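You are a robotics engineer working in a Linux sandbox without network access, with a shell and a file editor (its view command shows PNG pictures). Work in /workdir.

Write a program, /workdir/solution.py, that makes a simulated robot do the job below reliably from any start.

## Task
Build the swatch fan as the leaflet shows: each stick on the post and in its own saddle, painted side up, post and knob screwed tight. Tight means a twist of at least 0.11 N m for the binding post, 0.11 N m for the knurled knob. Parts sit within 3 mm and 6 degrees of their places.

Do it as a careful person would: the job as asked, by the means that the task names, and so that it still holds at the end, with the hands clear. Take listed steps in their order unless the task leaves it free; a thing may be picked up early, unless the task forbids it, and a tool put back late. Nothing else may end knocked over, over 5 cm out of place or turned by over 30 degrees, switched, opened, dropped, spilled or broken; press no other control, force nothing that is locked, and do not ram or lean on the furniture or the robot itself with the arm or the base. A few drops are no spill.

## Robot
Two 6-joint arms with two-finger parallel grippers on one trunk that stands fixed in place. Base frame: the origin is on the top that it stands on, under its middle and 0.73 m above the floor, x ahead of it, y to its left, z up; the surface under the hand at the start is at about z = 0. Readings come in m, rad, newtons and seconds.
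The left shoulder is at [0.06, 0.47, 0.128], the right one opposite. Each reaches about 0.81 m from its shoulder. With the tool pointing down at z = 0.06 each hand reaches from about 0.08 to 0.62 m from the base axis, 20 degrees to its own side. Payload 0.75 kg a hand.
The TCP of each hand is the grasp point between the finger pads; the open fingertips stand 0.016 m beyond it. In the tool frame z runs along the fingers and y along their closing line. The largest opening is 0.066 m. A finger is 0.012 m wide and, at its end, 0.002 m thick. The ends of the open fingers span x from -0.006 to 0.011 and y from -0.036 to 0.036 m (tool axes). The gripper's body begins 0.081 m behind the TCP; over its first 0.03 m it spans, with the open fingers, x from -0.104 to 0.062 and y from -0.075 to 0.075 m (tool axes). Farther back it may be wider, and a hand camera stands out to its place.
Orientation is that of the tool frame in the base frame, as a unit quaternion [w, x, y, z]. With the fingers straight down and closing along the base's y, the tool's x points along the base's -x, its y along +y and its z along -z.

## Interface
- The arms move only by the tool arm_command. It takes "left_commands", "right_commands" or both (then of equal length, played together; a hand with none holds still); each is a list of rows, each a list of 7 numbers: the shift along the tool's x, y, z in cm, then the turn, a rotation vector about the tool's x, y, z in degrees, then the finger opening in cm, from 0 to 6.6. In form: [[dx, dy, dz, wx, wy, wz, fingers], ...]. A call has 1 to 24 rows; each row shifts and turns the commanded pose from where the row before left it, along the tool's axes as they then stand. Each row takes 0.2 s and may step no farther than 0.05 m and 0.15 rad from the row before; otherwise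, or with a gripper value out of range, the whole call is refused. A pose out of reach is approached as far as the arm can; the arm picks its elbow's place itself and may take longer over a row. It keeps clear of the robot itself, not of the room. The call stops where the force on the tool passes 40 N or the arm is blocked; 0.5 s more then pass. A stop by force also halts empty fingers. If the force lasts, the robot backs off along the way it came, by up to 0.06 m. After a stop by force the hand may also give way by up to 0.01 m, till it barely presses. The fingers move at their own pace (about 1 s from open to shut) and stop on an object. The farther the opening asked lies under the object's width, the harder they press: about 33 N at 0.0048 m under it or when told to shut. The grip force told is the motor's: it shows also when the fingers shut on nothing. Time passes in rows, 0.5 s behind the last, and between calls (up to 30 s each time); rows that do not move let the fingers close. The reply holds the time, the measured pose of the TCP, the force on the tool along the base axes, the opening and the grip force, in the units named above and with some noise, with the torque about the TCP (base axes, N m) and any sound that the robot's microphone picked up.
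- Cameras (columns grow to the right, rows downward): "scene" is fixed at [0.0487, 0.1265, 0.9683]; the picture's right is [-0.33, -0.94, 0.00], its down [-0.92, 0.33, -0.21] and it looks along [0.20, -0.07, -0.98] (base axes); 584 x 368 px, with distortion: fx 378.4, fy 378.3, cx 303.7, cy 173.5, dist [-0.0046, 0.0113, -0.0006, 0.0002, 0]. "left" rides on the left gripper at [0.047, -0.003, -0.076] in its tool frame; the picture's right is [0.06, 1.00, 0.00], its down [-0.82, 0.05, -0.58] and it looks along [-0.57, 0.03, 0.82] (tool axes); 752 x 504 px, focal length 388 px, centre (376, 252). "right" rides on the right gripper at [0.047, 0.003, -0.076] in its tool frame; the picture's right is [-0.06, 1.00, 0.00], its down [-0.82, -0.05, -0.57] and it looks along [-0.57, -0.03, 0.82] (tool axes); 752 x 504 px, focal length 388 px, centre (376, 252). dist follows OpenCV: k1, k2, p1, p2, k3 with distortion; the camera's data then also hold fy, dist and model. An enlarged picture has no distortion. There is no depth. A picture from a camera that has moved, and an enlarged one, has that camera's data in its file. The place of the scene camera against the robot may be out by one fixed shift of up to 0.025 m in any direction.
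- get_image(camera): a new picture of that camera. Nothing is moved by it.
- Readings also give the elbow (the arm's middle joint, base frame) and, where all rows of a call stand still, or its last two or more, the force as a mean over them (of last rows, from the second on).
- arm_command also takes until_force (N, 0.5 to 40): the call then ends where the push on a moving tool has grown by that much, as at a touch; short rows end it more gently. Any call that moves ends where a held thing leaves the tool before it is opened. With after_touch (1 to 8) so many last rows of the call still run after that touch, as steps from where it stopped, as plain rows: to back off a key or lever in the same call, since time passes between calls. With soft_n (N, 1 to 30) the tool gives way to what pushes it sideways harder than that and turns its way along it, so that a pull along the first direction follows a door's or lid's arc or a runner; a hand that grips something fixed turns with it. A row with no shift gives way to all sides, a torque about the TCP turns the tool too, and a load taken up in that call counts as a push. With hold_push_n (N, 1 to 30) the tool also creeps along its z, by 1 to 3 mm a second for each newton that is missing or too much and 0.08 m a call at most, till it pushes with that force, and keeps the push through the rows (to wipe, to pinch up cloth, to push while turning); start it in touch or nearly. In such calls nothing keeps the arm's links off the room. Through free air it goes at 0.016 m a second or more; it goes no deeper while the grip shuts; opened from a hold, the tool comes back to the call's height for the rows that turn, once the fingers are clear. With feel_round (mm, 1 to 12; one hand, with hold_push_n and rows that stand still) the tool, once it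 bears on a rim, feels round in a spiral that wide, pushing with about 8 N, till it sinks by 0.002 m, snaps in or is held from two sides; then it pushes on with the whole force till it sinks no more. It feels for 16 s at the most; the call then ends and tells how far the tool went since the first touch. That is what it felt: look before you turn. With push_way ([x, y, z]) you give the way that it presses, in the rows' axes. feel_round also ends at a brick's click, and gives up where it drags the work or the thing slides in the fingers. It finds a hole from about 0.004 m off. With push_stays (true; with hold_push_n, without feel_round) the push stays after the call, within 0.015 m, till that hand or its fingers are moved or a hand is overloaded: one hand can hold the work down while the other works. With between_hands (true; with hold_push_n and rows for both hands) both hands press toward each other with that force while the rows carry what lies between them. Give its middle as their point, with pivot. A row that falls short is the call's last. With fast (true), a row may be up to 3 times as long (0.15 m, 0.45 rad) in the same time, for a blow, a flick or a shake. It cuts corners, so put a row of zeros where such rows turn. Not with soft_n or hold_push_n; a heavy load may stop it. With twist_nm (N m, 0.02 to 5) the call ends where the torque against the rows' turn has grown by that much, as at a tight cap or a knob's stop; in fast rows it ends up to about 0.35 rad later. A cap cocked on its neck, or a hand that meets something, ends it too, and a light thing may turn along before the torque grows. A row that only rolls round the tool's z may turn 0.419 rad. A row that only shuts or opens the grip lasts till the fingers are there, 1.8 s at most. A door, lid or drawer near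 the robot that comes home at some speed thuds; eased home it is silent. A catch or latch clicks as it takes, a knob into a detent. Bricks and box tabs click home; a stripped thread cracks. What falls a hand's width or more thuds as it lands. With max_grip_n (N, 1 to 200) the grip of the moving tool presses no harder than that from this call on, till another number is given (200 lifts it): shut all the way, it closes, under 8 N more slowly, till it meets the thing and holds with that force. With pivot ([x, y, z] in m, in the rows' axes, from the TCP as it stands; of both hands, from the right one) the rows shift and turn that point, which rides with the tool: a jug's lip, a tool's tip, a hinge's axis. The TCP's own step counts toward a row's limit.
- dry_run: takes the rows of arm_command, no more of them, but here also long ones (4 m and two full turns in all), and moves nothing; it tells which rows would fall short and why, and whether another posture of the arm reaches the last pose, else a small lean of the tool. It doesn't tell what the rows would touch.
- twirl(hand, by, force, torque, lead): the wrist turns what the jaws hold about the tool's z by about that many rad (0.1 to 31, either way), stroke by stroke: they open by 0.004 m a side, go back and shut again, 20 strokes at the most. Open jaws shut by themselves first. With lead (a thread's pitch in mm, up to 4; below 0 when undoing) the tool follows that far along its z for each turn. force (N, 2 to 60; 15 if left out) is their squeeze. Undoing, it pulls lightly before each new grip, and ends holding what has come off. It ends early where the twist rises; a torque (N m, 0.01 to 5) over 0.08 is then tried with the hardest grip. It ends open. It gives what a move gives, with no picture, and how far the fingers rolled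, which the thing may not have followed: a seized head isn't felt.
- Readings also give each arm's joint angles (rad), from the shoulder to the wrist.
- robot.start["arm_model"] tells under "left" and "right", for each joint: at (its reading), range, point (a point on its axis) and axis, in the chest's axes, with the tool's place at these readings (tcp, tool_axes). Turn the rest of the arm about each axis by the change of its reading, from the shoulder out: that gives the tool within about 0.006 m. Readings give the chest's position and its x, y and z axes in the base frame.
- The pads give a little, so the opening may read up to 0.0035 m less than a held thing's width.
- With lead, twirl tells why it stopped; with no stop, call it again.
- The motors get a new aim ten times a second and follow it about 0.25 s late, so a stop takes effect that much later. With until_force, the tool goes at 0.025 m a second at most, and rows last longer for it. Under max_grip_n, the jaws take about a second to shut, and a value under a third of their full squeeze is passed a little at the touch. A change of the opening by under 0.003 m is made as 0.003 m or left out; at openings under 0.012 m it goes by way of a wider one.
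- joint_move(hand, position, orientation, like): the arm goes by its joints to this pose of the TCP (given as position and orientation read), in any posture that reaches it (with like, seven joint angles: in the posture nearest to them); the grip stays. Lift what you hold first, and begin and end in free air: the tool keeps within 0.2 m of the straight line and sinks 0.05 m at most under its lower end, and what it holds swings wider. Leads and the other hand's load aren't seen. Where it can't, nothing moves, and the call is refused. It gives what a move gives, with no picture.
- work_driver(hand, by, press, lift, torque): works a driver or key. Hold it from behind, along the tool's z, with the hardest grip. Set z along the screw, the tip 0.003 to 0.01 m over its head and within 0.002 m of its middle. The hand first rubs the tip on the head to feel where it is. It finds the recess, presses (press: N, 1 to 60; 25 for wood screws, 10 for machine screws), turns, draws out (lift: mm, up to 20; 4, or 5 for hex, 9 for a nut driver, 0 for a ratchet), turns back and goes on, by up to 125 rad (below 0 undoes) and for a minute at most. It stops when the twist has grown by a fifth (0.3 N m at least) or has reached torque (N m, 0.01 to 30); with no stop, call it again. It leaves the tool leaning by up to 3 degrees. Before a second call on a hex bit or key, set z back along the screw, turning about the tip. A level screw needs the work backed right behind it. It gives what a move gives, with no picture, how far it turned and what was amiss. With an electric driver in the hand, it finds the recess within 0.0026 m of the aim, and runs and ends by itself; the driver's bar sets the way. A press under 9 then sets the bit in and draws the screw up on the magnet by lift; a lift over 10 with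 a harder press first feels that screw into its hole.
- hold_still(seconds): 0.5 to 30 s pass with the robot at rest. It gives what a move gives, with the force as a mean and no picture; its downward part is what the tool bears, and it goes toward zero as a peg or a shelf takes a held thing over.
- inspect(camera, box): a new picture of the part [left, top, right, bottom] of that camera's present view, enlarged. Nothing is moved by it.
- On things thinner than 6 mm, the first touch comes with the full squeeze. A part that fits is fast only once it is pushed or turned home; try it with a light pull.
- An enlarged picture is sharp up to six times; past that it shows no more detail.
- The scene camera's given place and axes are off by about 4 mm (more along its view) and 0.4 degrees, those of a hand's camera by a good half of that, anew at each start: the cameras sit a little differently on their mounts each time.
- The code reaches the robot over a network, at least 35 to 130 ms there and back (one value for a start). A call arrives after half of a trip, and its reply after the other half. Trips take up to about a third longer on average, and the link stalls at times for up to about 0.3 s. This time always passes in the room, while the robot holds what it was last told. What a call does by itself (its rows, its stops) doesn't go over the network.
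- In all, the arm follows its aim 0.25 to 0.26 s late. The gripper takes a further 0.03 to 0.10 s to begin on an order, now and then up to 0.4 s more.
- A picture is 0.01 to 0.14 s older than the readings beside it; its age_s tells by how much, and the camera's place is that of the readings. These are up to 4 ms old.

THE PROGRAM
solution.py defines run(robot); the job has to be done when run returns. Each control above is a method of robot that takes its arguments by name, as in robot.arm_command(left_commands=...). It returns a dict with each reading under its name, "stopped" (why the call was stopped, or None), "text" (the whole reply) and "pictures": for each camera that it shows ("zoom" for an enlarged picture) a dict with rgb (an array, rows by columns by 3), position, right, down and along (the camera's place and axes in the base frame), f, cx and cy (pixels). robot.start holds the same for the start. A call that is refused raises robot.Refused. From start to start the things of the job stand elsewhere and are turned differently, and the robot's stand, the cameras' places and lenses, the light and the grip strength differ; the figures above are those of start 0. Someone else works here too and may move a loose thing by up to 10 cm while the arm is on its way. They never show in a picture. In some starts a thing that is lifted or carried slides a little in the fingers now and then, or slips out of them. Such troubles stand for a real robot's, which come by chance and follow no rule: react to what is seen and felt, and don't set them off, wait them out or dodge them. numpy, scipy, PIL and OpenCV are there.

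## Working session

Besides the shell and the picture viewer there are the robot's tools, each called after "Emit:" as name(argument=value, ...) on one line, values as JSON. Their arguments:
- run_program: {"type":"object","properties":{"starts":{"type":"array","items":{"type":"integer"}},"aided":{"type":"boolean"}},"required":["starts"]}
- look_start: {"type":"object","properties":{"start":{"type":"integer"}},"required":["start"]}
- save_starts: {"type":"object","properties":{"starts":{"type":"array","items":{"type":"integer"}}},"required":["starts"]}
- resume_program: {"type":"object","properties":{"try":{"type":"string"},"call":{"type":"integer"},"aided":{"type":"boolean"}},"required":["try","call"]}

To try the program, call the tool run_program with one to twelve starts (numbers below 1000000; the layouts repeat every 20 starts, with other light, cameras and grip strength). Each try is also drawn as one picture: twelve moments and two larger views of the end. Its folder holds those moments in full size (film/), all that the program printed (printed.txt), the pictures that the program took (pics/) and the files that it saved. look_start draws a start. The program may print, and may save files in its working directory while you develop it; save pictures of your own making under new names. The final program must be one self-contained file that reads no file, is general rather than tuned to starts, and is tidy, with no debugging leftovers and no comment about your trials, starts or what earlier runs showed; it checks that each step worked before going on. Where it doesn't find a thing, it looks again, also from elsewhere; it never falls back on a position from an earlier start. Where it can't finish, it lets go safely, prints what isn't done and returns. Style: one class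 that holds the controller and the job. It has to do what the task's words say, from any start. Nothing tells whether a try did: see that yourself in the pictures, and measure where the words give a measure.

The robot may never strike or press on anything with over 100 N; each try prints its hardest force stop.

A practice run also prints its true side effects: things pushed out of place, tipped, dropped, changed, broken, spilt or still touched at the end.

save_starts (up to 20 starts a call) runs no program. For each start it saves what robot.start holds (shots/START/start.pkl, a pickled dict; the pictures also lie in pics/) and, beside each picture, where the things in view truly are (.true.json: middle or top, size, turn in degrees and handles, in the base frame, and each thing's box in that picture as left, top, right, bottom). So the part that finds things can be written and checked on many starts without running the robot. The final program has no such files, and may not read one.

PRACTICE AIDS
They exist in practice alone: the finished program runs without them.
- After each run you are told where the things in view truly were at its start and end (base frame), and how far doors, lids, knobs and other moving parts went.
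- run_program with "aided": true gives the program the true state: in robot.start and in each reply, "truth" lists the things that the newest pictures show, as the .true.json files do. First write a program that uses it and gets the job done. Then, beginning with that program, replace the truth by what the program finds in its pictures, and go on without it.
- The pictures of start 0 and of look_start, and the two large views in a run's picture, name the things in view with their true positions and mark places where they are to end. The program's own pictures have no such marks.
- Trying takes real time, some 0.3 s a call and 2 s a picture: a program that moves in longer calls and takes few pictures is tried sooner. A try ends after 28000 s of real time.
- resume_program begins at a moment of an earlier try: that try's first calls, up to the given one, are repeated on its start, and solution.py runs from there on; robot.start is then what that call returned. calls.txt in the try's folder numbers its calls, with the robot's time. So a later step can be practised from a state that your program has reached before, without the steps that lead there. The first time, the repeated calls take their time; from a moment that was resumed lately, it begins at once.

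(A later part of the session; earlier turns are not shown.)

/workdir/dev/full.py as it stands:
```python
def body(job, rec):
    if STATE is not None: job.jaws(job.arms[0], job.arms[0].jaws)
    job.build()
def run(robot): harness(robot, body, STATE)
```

```bash
cd /workdir/dev; cat p5_build.py
```

```text
    # -------------------------------------------------------------- what is where

    def fan_shape(self):
        """The stand with all that has been built on it."""
        return STAND + [solid for name in self.built for solid in placed(*FAN[name])]

    def columns(self, without=None, later=False):
        """Upright cylinders (x, y, top, radius) round the robot, the leaflets, the fan and the other loose parts.

        With later, they stand as they will when the turn of the part that is left out has come."""
        columns = [TRUNK, *self.leaflets, (*self.stand[:2, 3], STUD_TOP, 0.003)]
        columns += [(*apply(self.stand, (x, y, PLATE_TOP)), radius)
                    for x, y, radius in ((0.02, 0, 0.05), (0, 0.06, 0.028), (0, -0.06, 0.028))]
        columns += [(*arm.points[0, :2], *size) for arm in self.arms for size in ((0.05, 0.115), (0.25, 0.07))]
        columns += [(*apply(self.stand @ saddle, (0.078, 0, 0.007)), 0.01) for saddle in SADDLES]
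        if without in NAILS and self.loose[without].T[2, 3] < 10 * MM:
            columns += self.ledges
        parts = {name: (part.shape, part.T) for name, part in self.loose.items() if name != without}
        for name in list(FAN)[:list(FAN).index(without)] if later else self.built:
            parts[name] = FAN[name][0], self.stand @ FAN[name][1]
        return np.vstack([columns, *(columns_round(shape, T) for shape, T in parts.values())])

    def find_stand(self, views):
        """Check that the stand is where it was, and search for it if it is not."""
        sight = confirm(views, self.fan_shape(), self.stand, 8 * MM)
        if sight.score < 0.45:
            guesses = scan(table_map(views, PLATE_TOP, 4 * MM), STAND[:1], np.arange(0, 360, 6) * DEG, 8)
            sight = best([sight] + [confirm(views, self.fan_shape(), T, 15 * MM) for T in guesses])
        if sight.score > 0.4 and norm(local_step(self.stand, sight.T) * (1, 1, 0, 0, 0, 0.1)) > 4 * MM:
            self.stand = at(*sight.T[:2, 3], 0, yaw_of(sight.T))

    def find_loose_parts(self, plan, views):
        """Search for the loose parts; any that is not found may still be where it last lay."""
        names, before = [name for name in FAN if name not in self.built], self.loose
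        fitted = [self.stand @ FAN[name][1] for name in self.built if name in NAILS]
        self.loose = find_sticks(views, [name for name in names if name in NAILS], fitted, self.last_taken)
        self.loose.update(find_small_parts(plan, views, names, self.columns()[:, :3], self.last_taken))
        for name in before.keys() - self.loose.keys():
            sight = confirm(views, before[name].shape, before[name].T, 6 * MM)
            if sight.score > 0.4:
                self.loose[name] = sight
        for part in self.loose.values():
            del part.views

    def take_stock(self, views):
        """Find the stand, the parts that are still loose, and whatever else takes up room on the table."""
        self.find_stand(views)
        plan = table_map(views, 11 * MM, 2 * MM)
        self.find_loose_parts(plan, views)
        self.must_survey = False
        known = self.columns()
        self.marks = plan.points[::2, ::2, :2][plan.odd[::2, ::2] > 0.2]
        crowded = plan.points[::6, ::6, :2][cv2.GaussianBlur(plan.odd, (0, 0), 5)[::6, ::6] > 0.2]
        self.clutter = [(*spot, 0.12, 0) for spot in crowded
                        if (norm(spot - known[:, :2]) - known[:, 3]).min() > 28 * MM]
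        print('stock', {n: (p.T[:3, 3] * 1e3).round().tolist() + [round(yaw_of(p.T) / DEG), round(float(p.score), 2)] + ['rim'] * (p.shape is WHEELS.get(n)) for n, p in self.loose.items()})  #D

    def survey_if_need_be(self):
        if self.must_survey:
            self.take_stock([self.view_of(*shot) for arm in self.arms
                             for shot in self.shots_from(arm, self.survey_poses(arm))])

    # -------------------------------------------------------------- choosing how to move a part

    def merit(self, arm, T, opening, columns):
        """How well the arm can work at T and just above it: up to 20, and minus infinity if it cannot."""
        if gap(T[:3, 3], self.stand[:3, 3]) < 0.02:
            columns = columns[norm(columns[:, :2] - self.stand[:2, 3]) > 0.07]
        room = room_for_hand(T, opening, columns)
        q = posture_for(arm, T) if room > 0 else None
        raised = None if q is None else posture_for(arm, at(z=HOVER) @ T, q)
        if raised is None:
            return -np.inf
        room = min(room, 0.02 + room_for_hand(T, opening, np.array([TRUNK, *self.clutter])))
        ease = np.r_[raised[2] - STRAIGHTEST_ELBOW, q[4] - STRAIGHTEST_WRIST, abs(arm.limits - q[:, None]).min(1)]
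        cramp = max(165 - gap(T[:3, 3], arm.points[0]) / MM, 0)
        strain = np.maximum(12 - ease / DEG, 0).sum() + 0.5 * abs(q[5]) + 2 * cramp
        snags = sum(norm(local_step(T, snag) * (1, 1, 0.3, 0.06, 0.06, 0.06)) < 0.035 for snag in arm.snags)
        return min(room / MM, 20) - strain - 15 * snags - self.chance.uniform(0, 1)

    def best_of(self, arm, poses, grip, opening, columns):
        merits = [self.merit(arm, T @ grip, opening, columns) for T in poses]
        return max(merits), poses[np.argmax(merits)]

    def plan(self, name, grips, places, later=False, squeeze=0.0):
        """The best arm, grip and place for moving a loose part; the merit is that of both ends together.

        With squeeze the fingers open less and may push that far against what lies beside the part."""
        part, columns = self.loose[name], self.columns(name, later)
        columns[columns[:, 2] < 0.03, 3] -= squeeze
        spare = max(JAW_ROOM - 3 * squeeze, 4 * MM)
        plan = SimpleNamespace(merit=-np.inf, name=name, shape=part.shape)
        for arm in self.arms if places else []:
            for drawback, grip in grips:
                width = width_in(part.shape, grip)
                taking, source = self.best_of(arm, all_turns(part.shape, part.T), grip, width + spare, columns)
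                if taking + 20 - drawback > plan.merit:
                    putting, place = self.best_of(arm, places, grip, width + spare, columns)
                    if taking + putting - drawback > plan.merit:
                        vars(plan).update(merit=taking + putting - drawback, arm=arm, grip=grip, source=source,
                                          place=place, width=width, opening=width + spare)
        print('plan', name, plan.merit > -np.inf and (plan.arm.name, round(plan.merit, 1), 'lean', round(np.arctan2(plan.grip[0, 2], -plan.grip[2, 2]) / DEG), 'place', (plan.place[:3, 3] * 1e3).round(), round(yaw_of(plan.place @ plan.grip @ FINGERS_DOWN) / DEG), 'from', round(yaw_of(plan.source @ plan.grip @ FINGERS_DOWN) / DEG)))  #D
        return plan

    def next_step(self, name, shape, T):
        """The grips (each with its drawback) and the places for the step that this part needs next."""
        if shape is LYING_POST:
            return ([(0, pinch(45 * MM, -35 * DEG, 0.8 * MM)), (3, pinch(45 * MM, -28 * DEG, 0.8 * MM))],
                    [at(z=1 * MM) @ spot @ pitched(6 * DEG) @ inverse(LYING) for spot in self.handy_places(name, POST)])
        seat = self.stand @ FAN[name][1]
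        if shape is STICK:
            seat[2, 3] = max(seat[2, 3] + 5 * MM, 45 * MM)
            return stick_grips(on_rest(T)), [seat]
        return round_grips((0, 15, 30)) if shape is COLLAR else [(0, SCREW_GRIP)], all_turns(shape, seat)

    def free_places(self, name, shape, count=10):
        """Poses on the bare table, near the stand and well apart, in which a part of this shape has room."""
        grid = np.dstack(np.meshgrid(np.arange(0.05, 0.51, 0.005), np.arange(-0.41, 0.41, 0.005), indexing="ij"))
        room = cKDTree(self.marks).query(grid)[0]
        for x, y, _, radius in [*self.columns(name), *self.columns(name, later=True), *self.ledges]:
            room = np.minimum(room, norm(grid - (x, y)) - radius)
        room = np.pad(room[3:-3, 3:-3], 3)
        half = 64 * MM if shape is STICK else 34 * MM if shape is LYING_POST else 0
        yaws = np.arange(0, 360, 20 if half else 360) * DEG
        axes = np.linspace(-half, half, 13)[:, None] * np.c_[np.cos(yaws), np.sin(yaws)][:, None]
        room = np.dstack([np.min([np.roll(room, shift, (0, 1)) for shift in np.round(-axis / 0.005).astype(int)], 0)
                          for axis in axes])
        fits = room > (18 if shape is STICK else 26) * MM
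        liking = np.minimum(room.max(2), 0.045) - norm(grid - self.stand[:2, 3]) / 10
        spots, places = [], []
        for cell in sorted(map(tuple, np.argwhere(fits.any(2))), key=lambda cell: -liking[cell]):
            if len(spots) < count and all(norm(grid[cell] - spot) > 0.045 for spot in spots):
                spots.append(grid[cell])
                places += [at(*grid[cell], 0, yaw) @ at(-half) for yaw in yaws[fits[cell]]]
        return places

    def handy_places(self, name, shape):
        """Free places from which one of the arms could do the part's next step."""
        grips, places = self.next_step(name, shape, np.eye(4))
        columns, opening = self.columns(name, later=True), width_in(shape, grips[0][1]) + JAW_ROOM
        able = [(self.best_of(arm, places, grip, opening, columns)[0] - drawback, arm, grip)
                for arm in self.arms for drawback, grip in grips if places]
        able = sorted(able, key=lambda option: -option[0])[:3]
        return [T for place in self.free_places(name, shape)
                if any(putting + self.merit(arm, T @ grip, opening, columns) > GOOD_PLAN + 4
                       for putting, arm, grip in able if putting > 0 for T in all_turns(shape, place))
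                for T in all_turns(shape, place)]

    def plan_relay(self, name, places, must):
        """Plan to put a part down in one of these places; if it must be, anywhere, and squeezing the fingers in."""
        part = self.loose[name]
        if part.shape is LYING_POST:
            grips = [(abs(lean) / 10, pinch(38 * MM, lean * DEG, 0.8 * MM, yaw))
                     for lean in (0, -20, 20, -35, 35) for yaw in (0, np.pi)]
        elif part.shape is STICK:
            grips = stick_grips(on_rest(part.T)) + stick_grips(False, (30, 55, 75, 109))
            if aslant(part.T):
                grips = [(drawback + 10, grip) for drawback, grip in grips]
                grips += stick_grips(True, (0, 30, 55, 75, 109), 36)
        else:
            grips = round_grips((0, 15, 30, 45))
        for squeeze, anywhere in product((0, 1.5, 3, 6), (False, True)):
            choice = self.free_places(name, part.shape, 16) if anywhere else places
            plan = self.plan(name, grips, choice, squeeze=squeeze * MM)
            if plan.merit > -np.inf or not must:
                break
        return plan

    # -------------------------------------------------------------- taking and putting down

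    def locate(self, plan, T, off_by):
        """Look at the part that is expected at T, and give its pose."""
        view = plan.view = self.look(plan.arm)
        part = self.loose[plan.name]
        fit = fit_loose(view, plan.shape, part.T if plan.shape is STICK else T, off_by)
        print(' locate', plan.name, round(fit.score, 2), fit.count, local_step(T, fit.T) / U6, fit.doubt[:3] / MM, 'z', round(fit.T[2, 3] / MM, 1))  #D
        REC.log[-1]['fits'] = [('lying' if plan.shape is LYING_POST else 'wheel' + plan.name if plan.shape is WHEELS.get(plan.name) else plan.name, fit.T)]  #D
        if fit.score < (0.4 if plan.name in WHEELS else 0.3):
            raise Setback(f"the {plan.name} is not where it was")
        if plan.shape is STICK and in_sight(view, project(view, apply(fit.T, NAIL_POINTS))).all():
            unlike = dict(zip(NAILS, misfits(view, fit.T)))
            print('  colour', round(unlike[plan.name], 2), min(unlike, key=unlike.get), round(min(unlike.values()), 2))  #D
            if unlike[plan.name] > min(unlike.values()) + 0.2:
                raise Setback(f"another stick lies where the {plan.name} one was")
        part.T = fit.T
        return unrolled(fit.T)

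    def approach(self, plan):
        """Bring the hand to just above its grip, looking at the part on the way; gives the part's pose."""
        self.go(plan.arm, at(z=HOVER) @ plan.source @ plan.grip)
        T = self.locate(plan, plan.source, 12 * MM)
        self.line(plan.arm, at(z=20 * MM) @ T @ plan.grip)
        return self.locate(plan, T, 3 * MM)

    def take(self, plan):
        """Pick the part up as planned, and note in the plan where it lay and how it is held."""
        arm, T, self.last_taken = plan.arm, self.approach(plan), plan.name
        self.jaws(arm, plan.opening)
        if lowest_corner(T @ plan.grip) < 7 * MM:
            self.line(arm, at(z=7 * MM) @ T @ plan.grip)
            self.touch_down(arm, at(z=-9 * MM) @ T @ plan.grip)
            print(' table at', round(lowest_corner(arm.hand) * 1e3, 1), 'seen', round(T[2, 3] * 1e3, 1))  #D
            T = at(z=lowest_corner(arm.hand) + max(lowest_corner(plan.grip), 0) - lowest_corner(T @ plan.grip)) @ T
        self.line(arm, T @ plan.grip, pace=0.01)
        self.settle(arm, T @ plan.grip, 1.0 * MM)
        on_post = gap(T[:3, 3], self.stand[:3, 3]) < 6 * MM
        if plan.shape is STICK and lowest_corner(plan.grip) > 0 and not on_post:
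            self.line(arm, at(z=-1.5 * MM) @ T @ plan.grip, pace=0.002)     # keep the fingertips on what it lies on
        self.jaws(arm, 0)
        print(' gripped', plan.name, arm.opening, local_step(T @ plan.grip, arm.hand) / U6)  #D
        if arm.opening < 2 * MM:                                            # something may have held the fingers up
            self.ledges += [(*apply(arm.hand, tip)[:2], 4 * MM, 4 * MM)
                            for tip in both_fingers(FINGERTIP[:3, 3], plan.opening)]
        self.check_grip(plan)
        askew = local_step(inverse(plan.grip), inverse(arm.hand) @ T) * (1, 0, 1, 0, 1, plan.shape is STICK)
        plan.source, plan.held, self.carried = T, nudged(inverse(plan.grip), askew), plan
        if on_post:
            self.line(arm, at(z=POST_TOP + 5 * MM - T[2, 3]) @ arm.hand, pace=0.003)
            return
        way_out = self.way_out(plan.shape, T)
        for lift in (at(z=10 * MM), at(*way_out), at(z=15 * MM)) if way_out.any() else (at(z=25 * MM),):
            self.line(arm, lift @ arm.hand, pace=0.01)

    def way_out(self, shape, T):
        """The shift over the table that brings a part out from under the sticks of the fan."""
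        own = np.array(columns_round(shape, T))
        roof = [point for name in self.built[1:] for point in axis_of(self.stand @ FAN[name][1])
                if point[2] > own[:, 2].max() + 8 * MM]
        outwards = own[:, :2].mean(0) - self.stand[:2, 3]
        shifts = np.arange(0, 0.08, 0.005)[:, None] * outwards / norm(outwards)
        return next((shift for shift in shifts if not roof or gap(own[:, :2] + shift, roof) > 18 * MM), shifts[0])
< truncated lines 233-358 >
...d_fan(view, plan.stand, off_by, placed(plan.shape, part.T))
        plan.held = inverse(plan.arm.hand) @ part.T
        REC.log[-1]['fits'] = [(plan.name, part.T), (list(self.built), plan.stand)]  #D
        print(' sight', plan.name, round(part.score, 2), 'slid', slid / U6, 'rel', local_step(plan.stand @ at(z=STUD_TOP if plan.shape is POST else POST_TOP, yaw=yaw_of(plan.line)), part.T) / U6)  #D
        return local_step(plan.stand @ plan.line, part.T)

    @staticmethod
    def lined_up(plan, height):
        """The tool's pose with the held part at this height on the line it is to go down."""
        return plan.stand @ at(z=height) @ plan.line @ inverse(plan.held)

    def ease_past(self, plan, edge, miss):
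        """Get the held part past the edge at this height with light pushes, lifting it to aim anew if it catches."""
        arm, pushes, catches = plan.arm, 0, 0
        for _ in range(40):
            if norm(miss[:2]) < (1.3 if pushes else 0.8) * MM and miss[2] < edge + 7 * MM and pushes < 3:
                pushes += 1
                if plan.name in SCREWS:
                    plan.line = plan.line @ at(yaw=-0.2)
                self.line(arm, self.lined_up(plan, min(miss[2], edge - 1 * MM) - 3.5 * MM), pace=0.002)
            else:
                if pushes:
                    self.line(arm, at(z=max(edge + 2 * MM - miss[2], 0)) @ arm.hand, pace=0.01)
                    plan.line[:2, 3] = min(0.25 * catches, 1) * MM * circle(1, 5)[2 * catches % 5]
                    pushes, catches = 0, catches + 1
                self.line(arm, self.lined_up(plan, edge + 2 * MM), pace=0.01)
                self.settle(arm, self.lined_up(plan, edge + 2 * MM))
            miss = self.observe(plan)
            past = norm(miss[:2]) < 1.6 * MM and miss[2] < edge - (1.7 if plan.shape is KNOB else 2.7) * MM
            if plan.name in SCREWS:
                self.mounted = plan if past else None
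            if past and (plan.name not in SCREWS or pushes > 1 and norm(miss[3:5]) < 4 * DEG):
                return miss
        raise Setback(f"the {plan.name} does not go on")

    def lower_to_seat(self, plan):
        """Slide the held stick or collar down the post till the fingertips are just above the stack."""
        for _ in range(4):
            height = FAN[plan.name][1][2, 3] - min(0, lowest_corner(inverse(plan.held)))
            self.touch_down(plan.arm, self.lined_up(plan, height - 1 * MM), 15)
            miss = self.observe(plan)
            if miss[2] < height + 3 * MM and abs(miss[5]) < 1 * DEG:
                return
        raise Setback(f"the {plan.name} does not go down to its place")

    def thread(self, plan):
        """Bring the held part over the stud or the post, and down as far as it goes without screwing."""
        plan.stand, plan.line = self.stand, at(yaw=yaw_of(inverse(self.stand) @ plan.place))
        tip = STUD_TOP if plan.shape is POST else POST_TOP
        self.go(plan.arm, self.lined_up(plan, max(tip + 12 * MM, 75 * MM)))
        miss = self.observe(plan, 10 * MM)
        if plan.shape is POST:
            self.line(plan.arm, self.lined_up(plan, tip + 12 * MM))
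            miss = self.observe(plan)
        miss = self.ease_past(plan, tip, miss)
        if plan.name not in SCREWS:
            self.ease_past(plan, POST_LEDGE, miss)
            self.lower_to_seat(plan)
        self.carried, self.mounted = None, plan

    def regrip(self, plan):
        """Open, turn the wrist back and centre the fingers on the part that is being screwed."""
        arm = plan.arm
        self.jaws(arm, plan.opening)
        T = arm.hand @ inverse(SCREW_GRIP)
        if abs(T[2, :2]).max() > 2 * DEG:
            self.settle(arm, at(*T[:3, 3], yaw_of(T)) @ SCREW_GRIP, 1.0 * MM)
        self.roll(arm, -STROKE_END, 0.41)
        T = at(*T[:3, 3], yaw_of(arm.hand @ inverse(SCREW_GRIP)))
        for _ in range(3):
            fit = fit_shape(self.look(arm), plan.shape, T, level(2 * MM, 2 * MM, 0.1 * DEG), 5 * MM)
            T, miss = fit.T, local_step(fit.T @ SCREW_GRIP, arm.hand)
            print('  regrip', round(fit.score, 2), miss / U6, (T[:3, 3] - self.stand[:3, 3]) / MM)  #D
            REC.log[-1]['fits'] = [(plan.name, fit.T)]  #D
            if fit.score < 0.22:
                raise Setback(f"the {plan.name} is not on its thread")
            if norm(miss[:3] * (1, 1, 0.5)) < 1.2 * MM:
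                break
            self.settle(arm, at(*T[:3, 3], yaw_of(T)) @ SCREW_GRIP)

    def run_down(self, arm):
        """Turn on through the rest of a stroke; tells whether the twist rose on the way."""
        return any(self.roll(arm, goal, 0.15, LEAD, twist_nm=0.05) or arm.twist > 0.2 for goal in (0, STROKE_END))

    def turn_on(self, arm):
        """Turn on by a small step; gives the torque that the wrist then exerts."""
        self.roll(arm, arm.spin * arm.aim[5] + 0.05, 0.1)
        return arm.twist

    def screw(self, plan):
        """Turn the part down in strokes of the wrist, and from its seat on in small steps till it is tight.

        Where the fingers slip first, they try new grips, asking a little less each time."""
        arm, seated, borne = plan.arm, False, []
        self.reset_aim(arm)
        for _ in range(22):
            self.regrip(plan)
            friction = np.mean([self.turn_on(arm) for _ in range(7)][1:]) if seated else None
            self.jaws(arm, 0)
            self.check_grip(plan)
            twists = []
            while seated and len(twists) < 16:
                twists.append(self.turn_on(arm) - friction)
                if len(twists) >= 3 and np.mean(twists[-3:]) > TIGHT:
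                    print('  tight', np.round(twists, 2))  #D
                    return
            if seated: print('  not tight', np.round(twists, 2))  #D
            if seated and np.mean(twists[-8:]) > 0.06:
                borne.append(np.mean(twists[-8:]))
                if max(borne) > max(TIGHT - 0.015 * len(borne), JUST_TIGHT):
                    return
            else:
                seated = self.run_down(arm)
        raise Setback(f"the {plan.name} does not get tight")

    def look_at_place(self, plan, stand):
        """Find the stand, and on it the part that should be near its place; gives the part's fit."""
        view, seat = self.look(plan.arm), FAN[plan.name][1]
        if plan.shape is not STICK:
            seat = seat @ at(yaw=yaw_of(inverse(stand) @ plan.arm.hand @ FINGERS_DOWN))
        turns = range(-16, 5, 4) if plan.name in SCREWS else (0,)
        stand = self.find_fan(view, stand, 8 * MM, placed(plan.shape, stand @ seat), turns)
        self.stand = at(*stand[:2, 3], 0, yaw_of(stand))
        part = fit_held(view, plan.shape, stand @ seat)
        miss = local_step(stand @ seat, part.T)
        part.on_post = part.score > 0.25 and norm(miss[:2]) < 4 * MM
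        part.upright = norm(miss[3:5]) < 8 * DEG
        part.in_place = (part.on_post and max(norm(miss[:2]), 0.75 * abs(miss[2])) < 2.2 * MM
                         and (plan.shape is not STICK or norm(miss[4:]) < 2.5 * DEG))
        REC.log[-1]['fits'] = [(plan.name, part.T), (list(self.built), stand)]  #D
        print(' place', plan.name, round(part.score, 2), miss / U6)  #D
        return part

    def finish(self, plan):
        """Screw the part on the post tight if it is a screw, let go, and see that it lies in its place."""
        stand = plan.stand
        if plan.name in SCREWS:
            self.screw(plan)
            stand = pose((*(plan.arm.hand @ inverse(SCREW_GRIP))[:2, 3] - stand[:2, 3], 0)) @ stand
        self.let_go(plan)
        if not self.look_at_place(plan, stand).in_place:
            raise Setback(f"the {plan.name} is not in its place")

    def take_up_again(self, plan):
        """Go back to a part that was left on the stand; tells whether it could be finished there."""
        above = at(z=HOVER / 2) @ self.stand @ FAN[plan.name][1]
        above = self.best_of(plan.arm, all_turns(plan.shape, above), plan.grip, OPEN, self.columns(plan.name))[1]
        self.go(plan.arm, above @ plan.grip)
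        part = self.look_at_place(plan, self.stand)
        if plan.name in SCREWS and part.on_post and part.upright:
            self.line(plan.arm, at(*part.T[:3, 3], yaw_of(part.T)) @ SCREW_GRIP, pace=0.01)
            plan.stand = self.stand
            self.finish(plan)
            return True
        if part.on_post:
            self.loose[plan.name] = SimpleNamespace(shape=plan.shape, T=part.T)
        return part.in_place and plan.name not in SCREWS

    def in_the_way(self, name, margin):
        """Whether a stick that is fitted before this part would come within the margin of it."""
        part, earlier = self.loose[name], list(FAN)[1:list(FAN).index(name)]
        own = np.array(columns_round(part.shape, part.T))[:, None]
        fan = np.array([column for other in earlier
                        for column in columns_round(FAN[other][0], self.stand @ FAN[other][1])])
        return bool(earlier) and (norm(own[..., :2] - fan[:, :2]) - own[..., 3] - fan[:, 3]).min() < margin

    def make_ready(self, name, early=False):
        """Move the part or set it upright till it can be brought to the stand; gives the plan for that, or None."""
        if self.loose[name].shape is WHEELS.get(name):
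            self.topple(name)
        for _ in range(4):
            part = self.loose[name]
            plan = self.plan(name, *self.next_step(name, part.shape, part.T), later=True)
            if early and self.in_the_way(name, (3 if part.shape is STICK else 10) * MM):
                plan.merit = -np.inf
            relay = plan
            if plan.merit < GOOD_PLAN:
                relay = self.plan_relay(name, self.handy_places(name, part.shape), plan.merit == -np.inf and not early)
            if relay.merit > plan.merit + 6:
                self.relay(relay)
            elif plan.merit == -np.inf:
                return None
            elif part.shape is LYING_POST:
                self.take(plan)
                rest = self.set_down(plan) @ LYING
                part.shape, part.T = POST, at(*rest[:2, 3])
            else:
                return plan
        return None

    def clear_the_way(self):
        """Move the parts that the growing fan would cover or hem in, while they can still be reached."""
        self.survey_if_need_be()
        for name in self.loose:
            if self.in_the_way(name, 45 * MM):
                self.make_ready(name, early=True)

    def fit(self, name):
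        """Bring one part from the table to its place on the stand."""
        self.survey_if_need_be()
        if not (self.mounted and self.take_up_again(self.mounted)):
            self.mounted = None
            if name not in self.loose:
                raise Setback(f"the {name} is nowhere to be seen")
            if name in NAILS and aslant(self.loose[name].T):
                self.lay_flat(name)
            if name in NAILS and self.lies_face_down(name):
                self.turn_over(name)
                if self.lies_face_down(name):
                    raise Setback(f"the {name} still lies painted side down")
            plan = self.make_ready(name)
            if plan is None:
                raise Setback(f"the {name} is out of reach")
            self.take(plan)
            self.thread(plan)
            mark(name + '_on')  #D
            self.finish(plan)
        self.mounted = None
        self.built.append(name)
        self.loose.pop(name, None)

    def inspect_fan(self):
        """Look at the finished fan from above till each stick's nail has been seen in its place."""
        for arm in self.arms:
            for shot in self.shots_from(arm, self.survey_poses(arm)[:4]):
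                view = self.view_of(*shot)
                stand = fit_shape(view, self.fan_shape(), self.stand, level(4 * MM, 4 * MM, 2 * DEG), 10 * MM).T
                print('inspect', np.array([misfits(view, stand @ FAN[name][1])[k] for k, name in enumerate(NAILS)]))  #D
                self.unseen = [name for k, name in enumerate(NAILS)
                               if name in self.unseen and misfits(view, stand @ FAN[name][1])[k] > 0.4]
                if not self.unseen:
                    return

    def recover(self):
        """Put back whatever is still in the fingers, and get both hands clear."""
        plan, self.carried, self.must_survey = self.carried, None, True
        for arm in self.arms:
            self.reset_aim(arm)
        if plan and not self.mounted and plan.arm.opening > 2 * MM:
            with suppress(*self.troubles):
                lift = max(0, CLEAR_HEIGHT - 0.015 - plan.arm.hand[2, 3])
                self.line(plan.arm, at(z=lift) @ plan.arm.hand, pace=0.005)
            try:
                self.set_down(SimpleNamespace(**{**vars(plan), "place": plan.source}))
            except self.troubles:
                with suppress(*self.troubles):
                    self.touch_down(plan.arm, at(z=-lowest_corner(plan.arm.hand)) @ plan.arm.hand)
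        for arm in self.arms:
            with suppress(*self.troubles):
                self.jaws(arm, arm.opening + JAW_ROOM)
                self.rise(arm)
                self.jaws(arm, OPEN)

    def persist(self, step, *details):
        """Do a step; after a setback, let go and try again, after a second one another way. Tells whether it worked."""
        for attempt in range(ATTEMPTS):
            try:
                step(*details)
                mark(details[0] if step == self.fit else step.__name__)  #D
                return True
            except self.troubles as reason:
                print(f"Setback: {reason}")
                if not isinstance(reason, Setback): print(traceback.format_exc())  #D
                mark(f'{details[0] if step == self.fit else step.__name__}_fail{attempt}')  #D
                for arm in self.arms if attempt else ():
                    arm.snags.append(arm.hand)
                self.recover()
        return False

    def build(self):
        """Fit the parts in their order, draw both hands back, and say what is not done."""
        if self.stand is not None or self.persist(self.calibrate):
            for name in FAN:
                REC.tag = name  #D
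                if name in self.built: continue  #D
                if self.built == ["post"]:
                    self.persist(self.clear_the_way)
                if not self.persist(self.fit, name):
                    break
        missing = [name for name in FAN if name not in self.built]
        if not missing:
            self.persist(self.inspect_fan)
        for arm in self.arms:
            self.persist(self.park, arm)
        if missing:
            print("Not done; these parts are not fitted:", ", ".join(missing))
        elif self.unseen:
            print("Built, but these sticks were not seen in their places at the end:", ", ".join(self.unseen))
        else:
            print("The fan is built.")
```

```bash
cd /workdir/dev; sed -n 233,362p p5_build.py
```

```text
    @staticmethod
    def check_grip(plan):
        if plan.width and not -4 * MM < plan.arm.opening - plan.width < 2 * MM:
            raise Setback(f"the {plan.name} is not between the fingers")

    def let_go(self, plan):
        self.jaws(plan.arm, plan.opening)
        self.line(plan.arm, at(z=HOVER / 2) @ plan.arm.hand)
        self.jaws(plan.arm, OPEN)

    def set_down(self, plan):
        """Put the held part on the table at the planned place and draw back; gives its pose."""
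        arm = plan.arm
        grip = plan.place @ inverse(plan.held)
        self.go(arm, at(z=15 * MM) @ grip)
        if plan.width and arm.opening < 2 * MM:
            raise Setback(f"the {plan.name} has slipped out")
        self.touch_down(arm, at(z=-8 * MM) @ grip)
        print(' set down', base_step(grip, arm.hand) / U6)  #D
        rest, self.carried = arm.hand @ plan.held, None
        self.jaws(arm, plan.opening)
        if plan.name == "post":
            self.jaws(arm, 50 * MM)
        self.line(arm, at(z=0.02) @ arm.hand @ at(z=-0.03 if plan.name == "post" else 0))
        self.rise(arm)
        self.jaws(arm, OPEN)
        return rest

    def relay(self, plan):
        """Move a loose part to another place on the table."""
        if plan.merit == -np.inf:
            raise Setback(f"the {plan.name} is out of reach")
        self.take(plan)
        rest = self.set_down(plan)
        self.loose[plan.name].T = at(*rest[:2, 3], 0, yaw_of(rest))

    def lay_flat(self, name):
        """Move a leaning stick to the bare table and find it again.

        It may roll onto its edge in the fingers, so it is let go at a slant, from which it falls flat either way."""
        plan = self.plan_relay(name, [T @ pose(turn=(20 * DEG, 0, 0)) for T in self.free_places(name, STICK)], True)
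        plan.width, self.must_survey = None, True
        self.relay(plan)
        self.survey_if_need_be()
        if name not in self.loose or aslant(self.loose[name].T):
            raise Setback(f"the {name} does not lie flat")

    def topple(self, name):
        """Tip a collar or knob that stands on its rim over onto its underside, with a rising push."""
        part = self.loose[name]
        plan = self.plan(name, [(0, pinch(17 * MM, 0, 11 * MM, yaw * DEG)) for yaw in range(0, 360, 30)], [part.T])
        if plan.merit == -np.inf:
            raise Setback(f"the {name} is out of reach")
        T = self.approach(plan)
        self.jaws(plan.arm, 0)
        for push in at(), at(-24 * MM, 0, 13 * MM):
            self.line(plan.arm, T @ push @ plan.grip, pace=0.003)
        self.rise(plan.arm)
        self.jaws(plan.arm, OPEN)
        part.shape, part.T = FAN[name][0], at(*apply(T, (-18 * MM, 0, 0))[:2])

    def lies_face_down(self, name):
        """Look at a stick from close above, if a hand can get there; tells whether two looks show its back."""
        part = self.loose[name]
        for _ in range(2):
            plan = self.plan(name, STICK_VIEWS, [unrolled(part.T)])
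            if plan.merit < 0:
                return False
            self.go(plan.arm, plan.source @ plan.grip)
            self.locate(plan, plan.source, 15 * MM)
            if not face_down(plan.view, part.T):
                return False
        return True

    def turn_over(self, name):
        """Move a stick to where a hand has room, stand it on its nail there, and lay it down on its other side."""
        part, columns = self.loose[name], self.columns(name)

        def merit(arm, T):
            return min(self.merit(arm, T @ TURN_OVER[k], 30 * MM, columns) for k in (0, 3, 5, 8))

        places = [part.T] * int(axis_of(part.T)[:, 2].max() < 5 * MM) + self.free_places(name, STICK, 16)
        merits = np.array([[merit(arm, T) for T in places] for arm in self.arms])
        arm = self.arms[merits.max(1).argmax()]
        good = [T for T, merit in zip(places, merits[merits.max(1).argmax()]) if merit > max(merits.max() - 8, 0)]
        print('turn', arm.name, len(good), np.sort(merits)[:, -4:].ravel())  #D
        for _ in range(2):
            if not any(norm(local_step(T, part.T) * (1, 1, 1, 0.1, 0.1, 0.1)) < 10 * MM for T in good):
                self.relay(self.plan_relay(name, good, True))
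        plan = SimpleNamespace(name=name, shape=STICK, arm=arm, grip=TURN_OVER[0], source=part.T, opening=30 * MM,
                               width=width_in(STICK, TURN_OVER[0]))
        self.take(plan)
        for tool in TURN_OVER[1:4]:
            self.line(arm, plan.source @ tool)
        self.carried = None
        for tool in TURN_OVER[4:]:
            self.line(arm, plan.source @ tool, pace=0.006, max_grip_n=LIGHT_GRIP)
        self.let_go(plan)
        part.T = at(*apply(plan.source, (138 * MM, 0, 0))[:2], 0, yaw_of(plan.source) + np.pi)

    # -------------------------------------------------------------- building

    def find_fan(self, view, guess, off_by, screens, turns=(0,)):
        """The stand's pose in the picture; where it fits badly, it may have been turned or pushed."""
        def attempt(turn, reach):
            spread = [4 * MM] * 3 + [0.4 * DEG] * 2 + [2 * DEG]
            return fit_shape(view, self.fan_shape(), guess @ at(yaw=turn * DEG), spread, reach, screens)

        fan = best(attempt(turn, off_by) for turn in turns)
        if fan.score < 0.4:
            fan = best([fan] + [attempt(turn, 15 * MM) for turn in range(-12, 13, 4)])
        print('  fan', round(fan.score, 2), fan.count, local_step(guess, fan.T) / U6)  #D
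        if fan.score < 0.3:
            raise Setback("the stand is not where it was")
        return fan.T

    def observe(self, plan, off_by=3 * MM):
        """Find the held part and the fan in one picture; gives the part's offset from the line it is to go down."""
        self.check_grip(plan)
        view = self.look(plan.arm)
        part = fit_held(view, plan.shape, plan.arm.hand @ plan.held)
        slid = local_step(plan.arm.hand @ plan.held, part.T)  #D
        if part.score < 0.25:
            raise Setback(f"the {plan.name} has shifted in the fingers")
        plan.stand = self.find_fan(view, plan.stand, off_by, placed(plan.shape, part.T))
        plan.held = inverse(plan.arm.hand) @ part.T
        REC.log[-1]['fits'] = [(plan.name, part.T), (list(self.built), plan.stand)]  #D
        print(' sight', plan.name, round(part.score, 2), 'slid', slid / U6, 'rel', local_step(plan.stand @ at(z=STUD_TOP if plan.shape is POST else POST_TOP, yaw=yaw_of(plan.line)), part.T) / U6)  #D
        return local_step(plan.stand @ plan.line, part.T)
```

```bash
cd /workdir/dev; cat p3_arm.py; cat one2.py; cat mkm.py; cat harness.py
```

```text
# ------------------------------------------------------------------ the arms

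JOINTS = [0, 1, 3, 4, 5, 6]                                    # the third reading is no joint
FRICTION = 1e-3 * np.array([5, 0.3, 1, 2, 1.2, 5.6])           # rad that a joint trails its aim,
LOAD_FRICTION = 1e-3 * np.array([0, 1.6, 1.85, 0, 0, 0])       # and so much more for each N m on it
SOFTNESS = 1e-3 * np.array([0, 2.75, 2.7, 10, 6.3, 0])         # rad that it gives for each N m
# How large the faults of the readings may be: each joint's zero and its bending under weight,
# the place of the arm's foot, and the place of the tool on the wrist.
FAULT_SIZES = np.r_[[0.04] * 6, 1e-6, [0.01] * 4, 1e-6, [3 * MM] * 3, [0.008] * 3, [2 * MM] * 3, [0.008] * 3]
TRUNK = 0, 0, 1, 0.048                                         # as an upright cylinder (x, y, top, radius)


def make_arm(name, start):
    model, picture = start["arm_model"][name], start["pictures"][name]
    chest = from_axes(start["chest position"], start["chest axes"])
    axes = np.array(model["axis"])[JOINTS] @ chest[:3, :3].T
    tool = chest @ from_axes(model["tcp"], model["tool_axes"])
    camera = from_axes(picture["position"], [picture[k] for k in ("right", "down", "along")])
    zero, points = np.array(model["at"])[JOINTS], apply(chest, model["point"])[JOINTS]
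    return SimpleNamespace(name=name, side=1 if name == "left" else -1, zero=zero, tool=tool,
                           axes=axes / norm(axes)[:, None], points=points, spin=np.sign(axes[5] @ tool[:3, 2]),
                           wrist=apply(inverse(tool), points[4]), reach=norm(np.diff(points[[1, 2, 4]], axis=0)).sum(),
                           limits=np.array(model["range"])[JOINTS], mount=inverse(tool) @ camera,
                           faults=np.zeros(len(FAULT_SIZES)), q=zero, aim=zero, jaws=OPEN, opening=OPEN, twist=0.0,
                           snags=[])


def chain(arm, q):
    """The tool's pose as the robot reckons it, its Jacobian, and gravity's torque at each joint."""
    T, axes, points = np.eye(4), np.zeros((6, 3)), np.zeros((6, 3))
    for k in range(6):
        axes[k], points[k] = T[:3, :3] @ arm.axes[k], apply(T, arm.points[k])
        joint = pose(turn=arm.axes[k] * (q[k] - arm.zero[k]))
        joint[:3, 3] = arm.points[k] - joint[:3, :3] @ arm.points[k]
        T = T @ joint
    T = T @ arm.tool
    centres = np.array([(points[1] + 2 * points[2]) / 3, (points[2] + points[4]) / 2, apply(T, (-0.01, 0, -0.11))])
    borne = np.array([0.8, 0.75, 0.85]) * (np.arange(6)[:, None] <= [1, 2, 5])
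    moments = borne @ centres - borne.sum(1)[:, None] * points
    torque = 9.81 * (axes[:, 1] * moments[:, 0] - axes[:, 0] * moments[:, 1])
    return T, np.vstack([cross(axes, T[:3, 3] - points).T, axes.T]), torque


def true_pose(arm, q, faults=None):
    """Where the tool really is when the joints read q."""
    zero, bend, foot, wrist = np.split(arm.faults if faults is None else faults, 4)
    return nudged(nudged(np.eye(4), foot) @ chain(arm, q + zero + bend * chain(arm, q)[2])[0], wrist)


def posture_for(arm, T, near=None):
    """The joint readings that put the tool at T, or None where the arm cannot do that with ease."""
    q = near
    if q is None:
        def bearing(v):
            return np.arctan2(v[1], v[0])
        swing = bearing(T[:3, 3] - 0.2 * T[:3, 2] - arm.points[0]) - bearing(arm.points[4] - arm.points[0])
        q = np.array([arm.zero[0] + arm.axes[0, 2] * wrapped(swing), 0.3, 1.3, 0, 1.5, 0])
        q[5] = arm.spin * yaw_of(inverse(chain(arm, q)[0]) @ T)
    if norm(apply(T, arm.wrist) - arm.points[1]) > arm.reach + 0.03:
        return None
    for _ in range(25):
        miss, jacobian = base_step(true_pose(arm, q), T), chain(arm, q)[1]
        if abs(miss).max() < 3e-5:
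            q = np.r_[q[:5], wrapped(q[5])]
            inside = (q > arm.limits[:, 0] + 0.02).all() and (q < arm.limits[:, 1] - 0.02).all()
            return q if inside and q[2] > STRAIGHTEST_ELBOW and q[4] > STRAIGHTEST_WRIST else None
        step = np.linalg.solve(jacobian.T @ jacobian + 1e-6 * np.eye(6), jacobian.T @ miss)
        q = q + step * min(1, 0.4 / abs(step).max())
    return None


def rows_between(arm, aims, pace):
    """Rows that take the command through these joint aims, at most pace metres at a time."""
    rows = []
    for first, last in zip(aims, aims[1:]):
        count = 1
        while True:
            poses = [chain(arm, q)[0] for q in np.linspace(first, last, count + 1)]
            steps = np.array([local_step(A, B) for A, B in zip(poses, poses[1:])])
            excess = max(norm(steps[:, :3]).max() / pace, norm(steps[:, 3:]).max() / 0.14)
            if excess <= 1:
                break
            count = int(np.ceil(count * excess))
        rows += [[*(step[:3] * 100), *(step[3:] / DEG), arm.jaws * 100] for step in steps]
    return [[float(number) for number in row] for row in rows]


def hand_spheres(opening):
    """Spheres (x, y, z, radius) that cover the fingers, their rail, the camera, its bracket and the wrist."""
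    side = opening / 2 / MM
    half = [(0, side + 1.5, 12, 3), (6, side + 1.5, 12, 3), (-1, side + 2.5, 4, 4.5), (7, side + 2.5, 4, 4.5),
            (2, side + 7, -10, 13), (0, side + 12, -40, 22), (0, 50, -96, 24), (0, 18, -96, 24),
            (50, 0, -88, 18), (-50, 0, -124, 28), (-80, 0, -124, 28), (0, 0, -150, 38), (0, 0, -200, 40)]
    return MM * np.vstack([half, np.array(half) * (1, -1, 1, 1)])


def room_for_hand(T, opening, columns, load=()):
    """The gap from a hand at T, with its load's spheres, to the table or the nearest column (x, y, top, radius)."""
    spheres = np.vstack([hand_spheres(opening), *load])
    centres, radii = apply(T, spheres[:, :3]), spheres[:, 3]
    beside = np.maximum(norm(centres[:, None, :2] - columns[:, :2]) - columns[:, 3], 0)
    gaps = np.hypot(beside, np.maximum(centres[:, None, 2] - columns[:, 2], 0)).min(1) - radii
    bulky = radii > 15 * MM
    return min(np.where(bulky | (gaps < 0), gaps, gaps + 10 * MM).min(), (centres[:, 2] - radii)[bulky].min() + 10 * MM)
def body(job, rec):
    plan = job.mounted; plan.arm = arm = [a for a in job.arms if a.name == plan.arm.name][0]
    job.jaws(arm, arm.jaws)
    job.finish(plan)
    builtins.print([l for l in rec.lines if 'tight' in l])
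"""mkm.py exp.py run:mark ... -> solution.py with several states, chosen by the hands' places"""
import sys,pickle,zlib,base64,subprocess
subprocess.run(['./mk.sh','full.py'])
S=[]
for a in sys.argv[2:]:
    r,m=a.split(':'); d=pickle.load(open(f'/workdir/runs/{r}/log.pkl','rb')); n,s=d['marks'][m]
    st=pickle.loads(s); n0=d['state'].get('calls0',0)
    e=[e for e in d['log'][:n-n0] if 'left_position' in e['reply']][-1]['reply']
    S.append((e['left_position']+e['right_position'],base64.b64encode(zlib.compress(s)).decode())); print(r,n)
open('../solution.py','w').write(open('core.py').read()+'STATES = '+repr(S)+'\nSTATE = 1\n'+open(sys.argv[1]).read()+'''
def run(robot):
    p = np.r_[robot.start['left_position'], robot.start['right_position']]
    harness(robot, body, min(STATES, key=lambda s: norm(p - s[0]))[1])
''')


# ======================= development harness =======================
import resource, pickle, time, base64, zlib, traceback, builtins
np.set_printoptions(precision=2, suppress=True, linewidth=200)
class Rec:
    def __init__(s, robot):
        s.r = robot; s.start = robot.start; s.Refused = robot.Refused; s.log = []; s.tag = ''; s.truth = {}; s.job = None; s.n = 0
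        s.last = robot.start; s.lines = []
    def __getattr__(s, name):
        def call(**k):
            r = getattr(s.r, name)(**k); s.n += 1
            e = {a: b for a, b in r.items() if a != 'pictures'}
            e['pictures'] = {c: dict(p, rgb=None) for c, p in r.get('pictures', {}).items()}
            if 'left_position' in r: s.last = r
            st = {a.name: dict(q=a.q, aim=a.aim, opening=a.opening, faults=a.faults, mount=a.mount) for a in s.job.arms} if s.job else None
            s.log.append(dict(name=name, args=k, reply=e, tag=s.tag, state=st, n=s.n))
            return r
        return call
    def save(s, **extra):
        st = {a: b for a, b in s.start.items()}
        pickle.dump(dict(start=st, log=s.log, **extra), open('log.pkl', 'wb'))
        open('out.txt', 'w').write('\n'.join(s.lines))
REC = None
U6 = np.repeat([MM, DEG], 3)
def print(*a):
    if REC is None: return builtins.print(*a)
    REC.lines.append(f'[{REC.n}] ' + ' '.join(str(x) for x in a))
def state_of(job):
    st = {k: v for k, v in vars(job).items() if k not in ('robot', 'survey', 'sightings', 'troubles')}
    for k in ('carried', 'mounted'):
        if st.get(k): st[k] = SimpleNamespace(**{**vars(st[k]), 'shape': 'lying' if st[k].shape is LYING_POST else st[k].name})
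    if 'loose' in st: st['loose'] = {n: SimpleNamespace(T=p.T, shape='lying' if p.shape is LYING_POST else n) for n, p in st['loose'].items()}
    return st
def job_from(st, robot=None):
    job = SwatchFan.__new__(SwatchFan); vars(job).update(st); job.robot = robot
    for a in job.arms: a.spin = np.sign(a.axes[5] @ a.tool[:3, 2]); a.snags = getattr(a, 'snags', [])
    job.loose = {n: SimpleNamespace(T=p.T, shape=LYING_POST if p.shape == 'lying' else FAN[n][0]) for n, p in job.loose.items()}
    job.must_survey = st.get('must_survey', False); job.unseen = list(NAILS); job.ledges = st.get('ledges', []); job.leaflets = st.get('leaflets', []); job.last_taken = st.get('last_taken'); job.clutter = [(*c[:2], 0.12, 0) for c in st['clutter']]
    if robot: job.troubles = Setback, robot.Refused, ValueError, LookupError, cv2.error
    for k in ('carried', 'mounted'):
        p = st.get(k); setattr(job, k, p)
        if p: p.shape = LYING_POST if isinstance(p.shape, str) and p.shape == 'lying' else FAN[p.name][0]
    return job
def mark(name):
    REC.marks[name] = (getattr(REC.job, 'calls0', 0) + REC.n, pickle.dumps(dict(state_of(REC.job), calls0=getattr(REC.job, 'calls0', 0) + REC.n)))
def harness(robot, body, state=None):
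    global REC
    REC = rec = Rec(robot); t = time.process_time(); rec.marks = {}
    if state is None: job = SwatchFan(rec)
    else:
        job = job_from(pickle.loads(zlib.decompress(base64.b64decode(state))), rec)
    rec.job = job
    try: body(job, rec)
    except Exception: builtins.print(traceback.format_exc()[-80:]); print(traceback.format_exc())
    finally:
        builtins.print('built', len(job.built), job.unseen, [l.replace('Setback: ', '').replace('stopped in ', '')[:60] for l in rec.lines if '] Setback: ' in l], 'calls', rec.n, 'cpu', round(time.process_time() - t), 'MB', resource.getrusage(resource.RUSAGE_SELF).ru_maxrss // 1024)
        rec.save(state=state_of(job), marks=rec.marks)
def zoom(job, arm, X, half):
    hand = true_pose(arm, arm.q); v = SimpleNamespace(camera=hand @ arm.mount, focal=387.9, centre=np.array([376, 252.]))
    u, w = project(v, X); hv = half * 504 / 752; u = np.clip(u, half, 752 - half); w = np.clip(w, hv, 504 - hv)
    p = job.robot.inspect(camera=arm.name, box=[int(u - half), int(w - hv), int(u + half), int(w + hv)])['pictures']['zoom']
    return job.view_of(arm, p, arm.q, arm.opening)
def aim_at(arm, X, yaw, lean, dist, row=0.0, roll=0):
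    T = hand_pose((0, 0, 0), yaw * DEG, lean * DEG) @ pose(turn=(roll * DEG, 0, 0)); C = T @ arm.mount
    s = C[:3, :3] @ (0, row, 1); T[:3, 3] += np.array(X) - C[:3, 3] - s / norm(s) * dist
    return T
```

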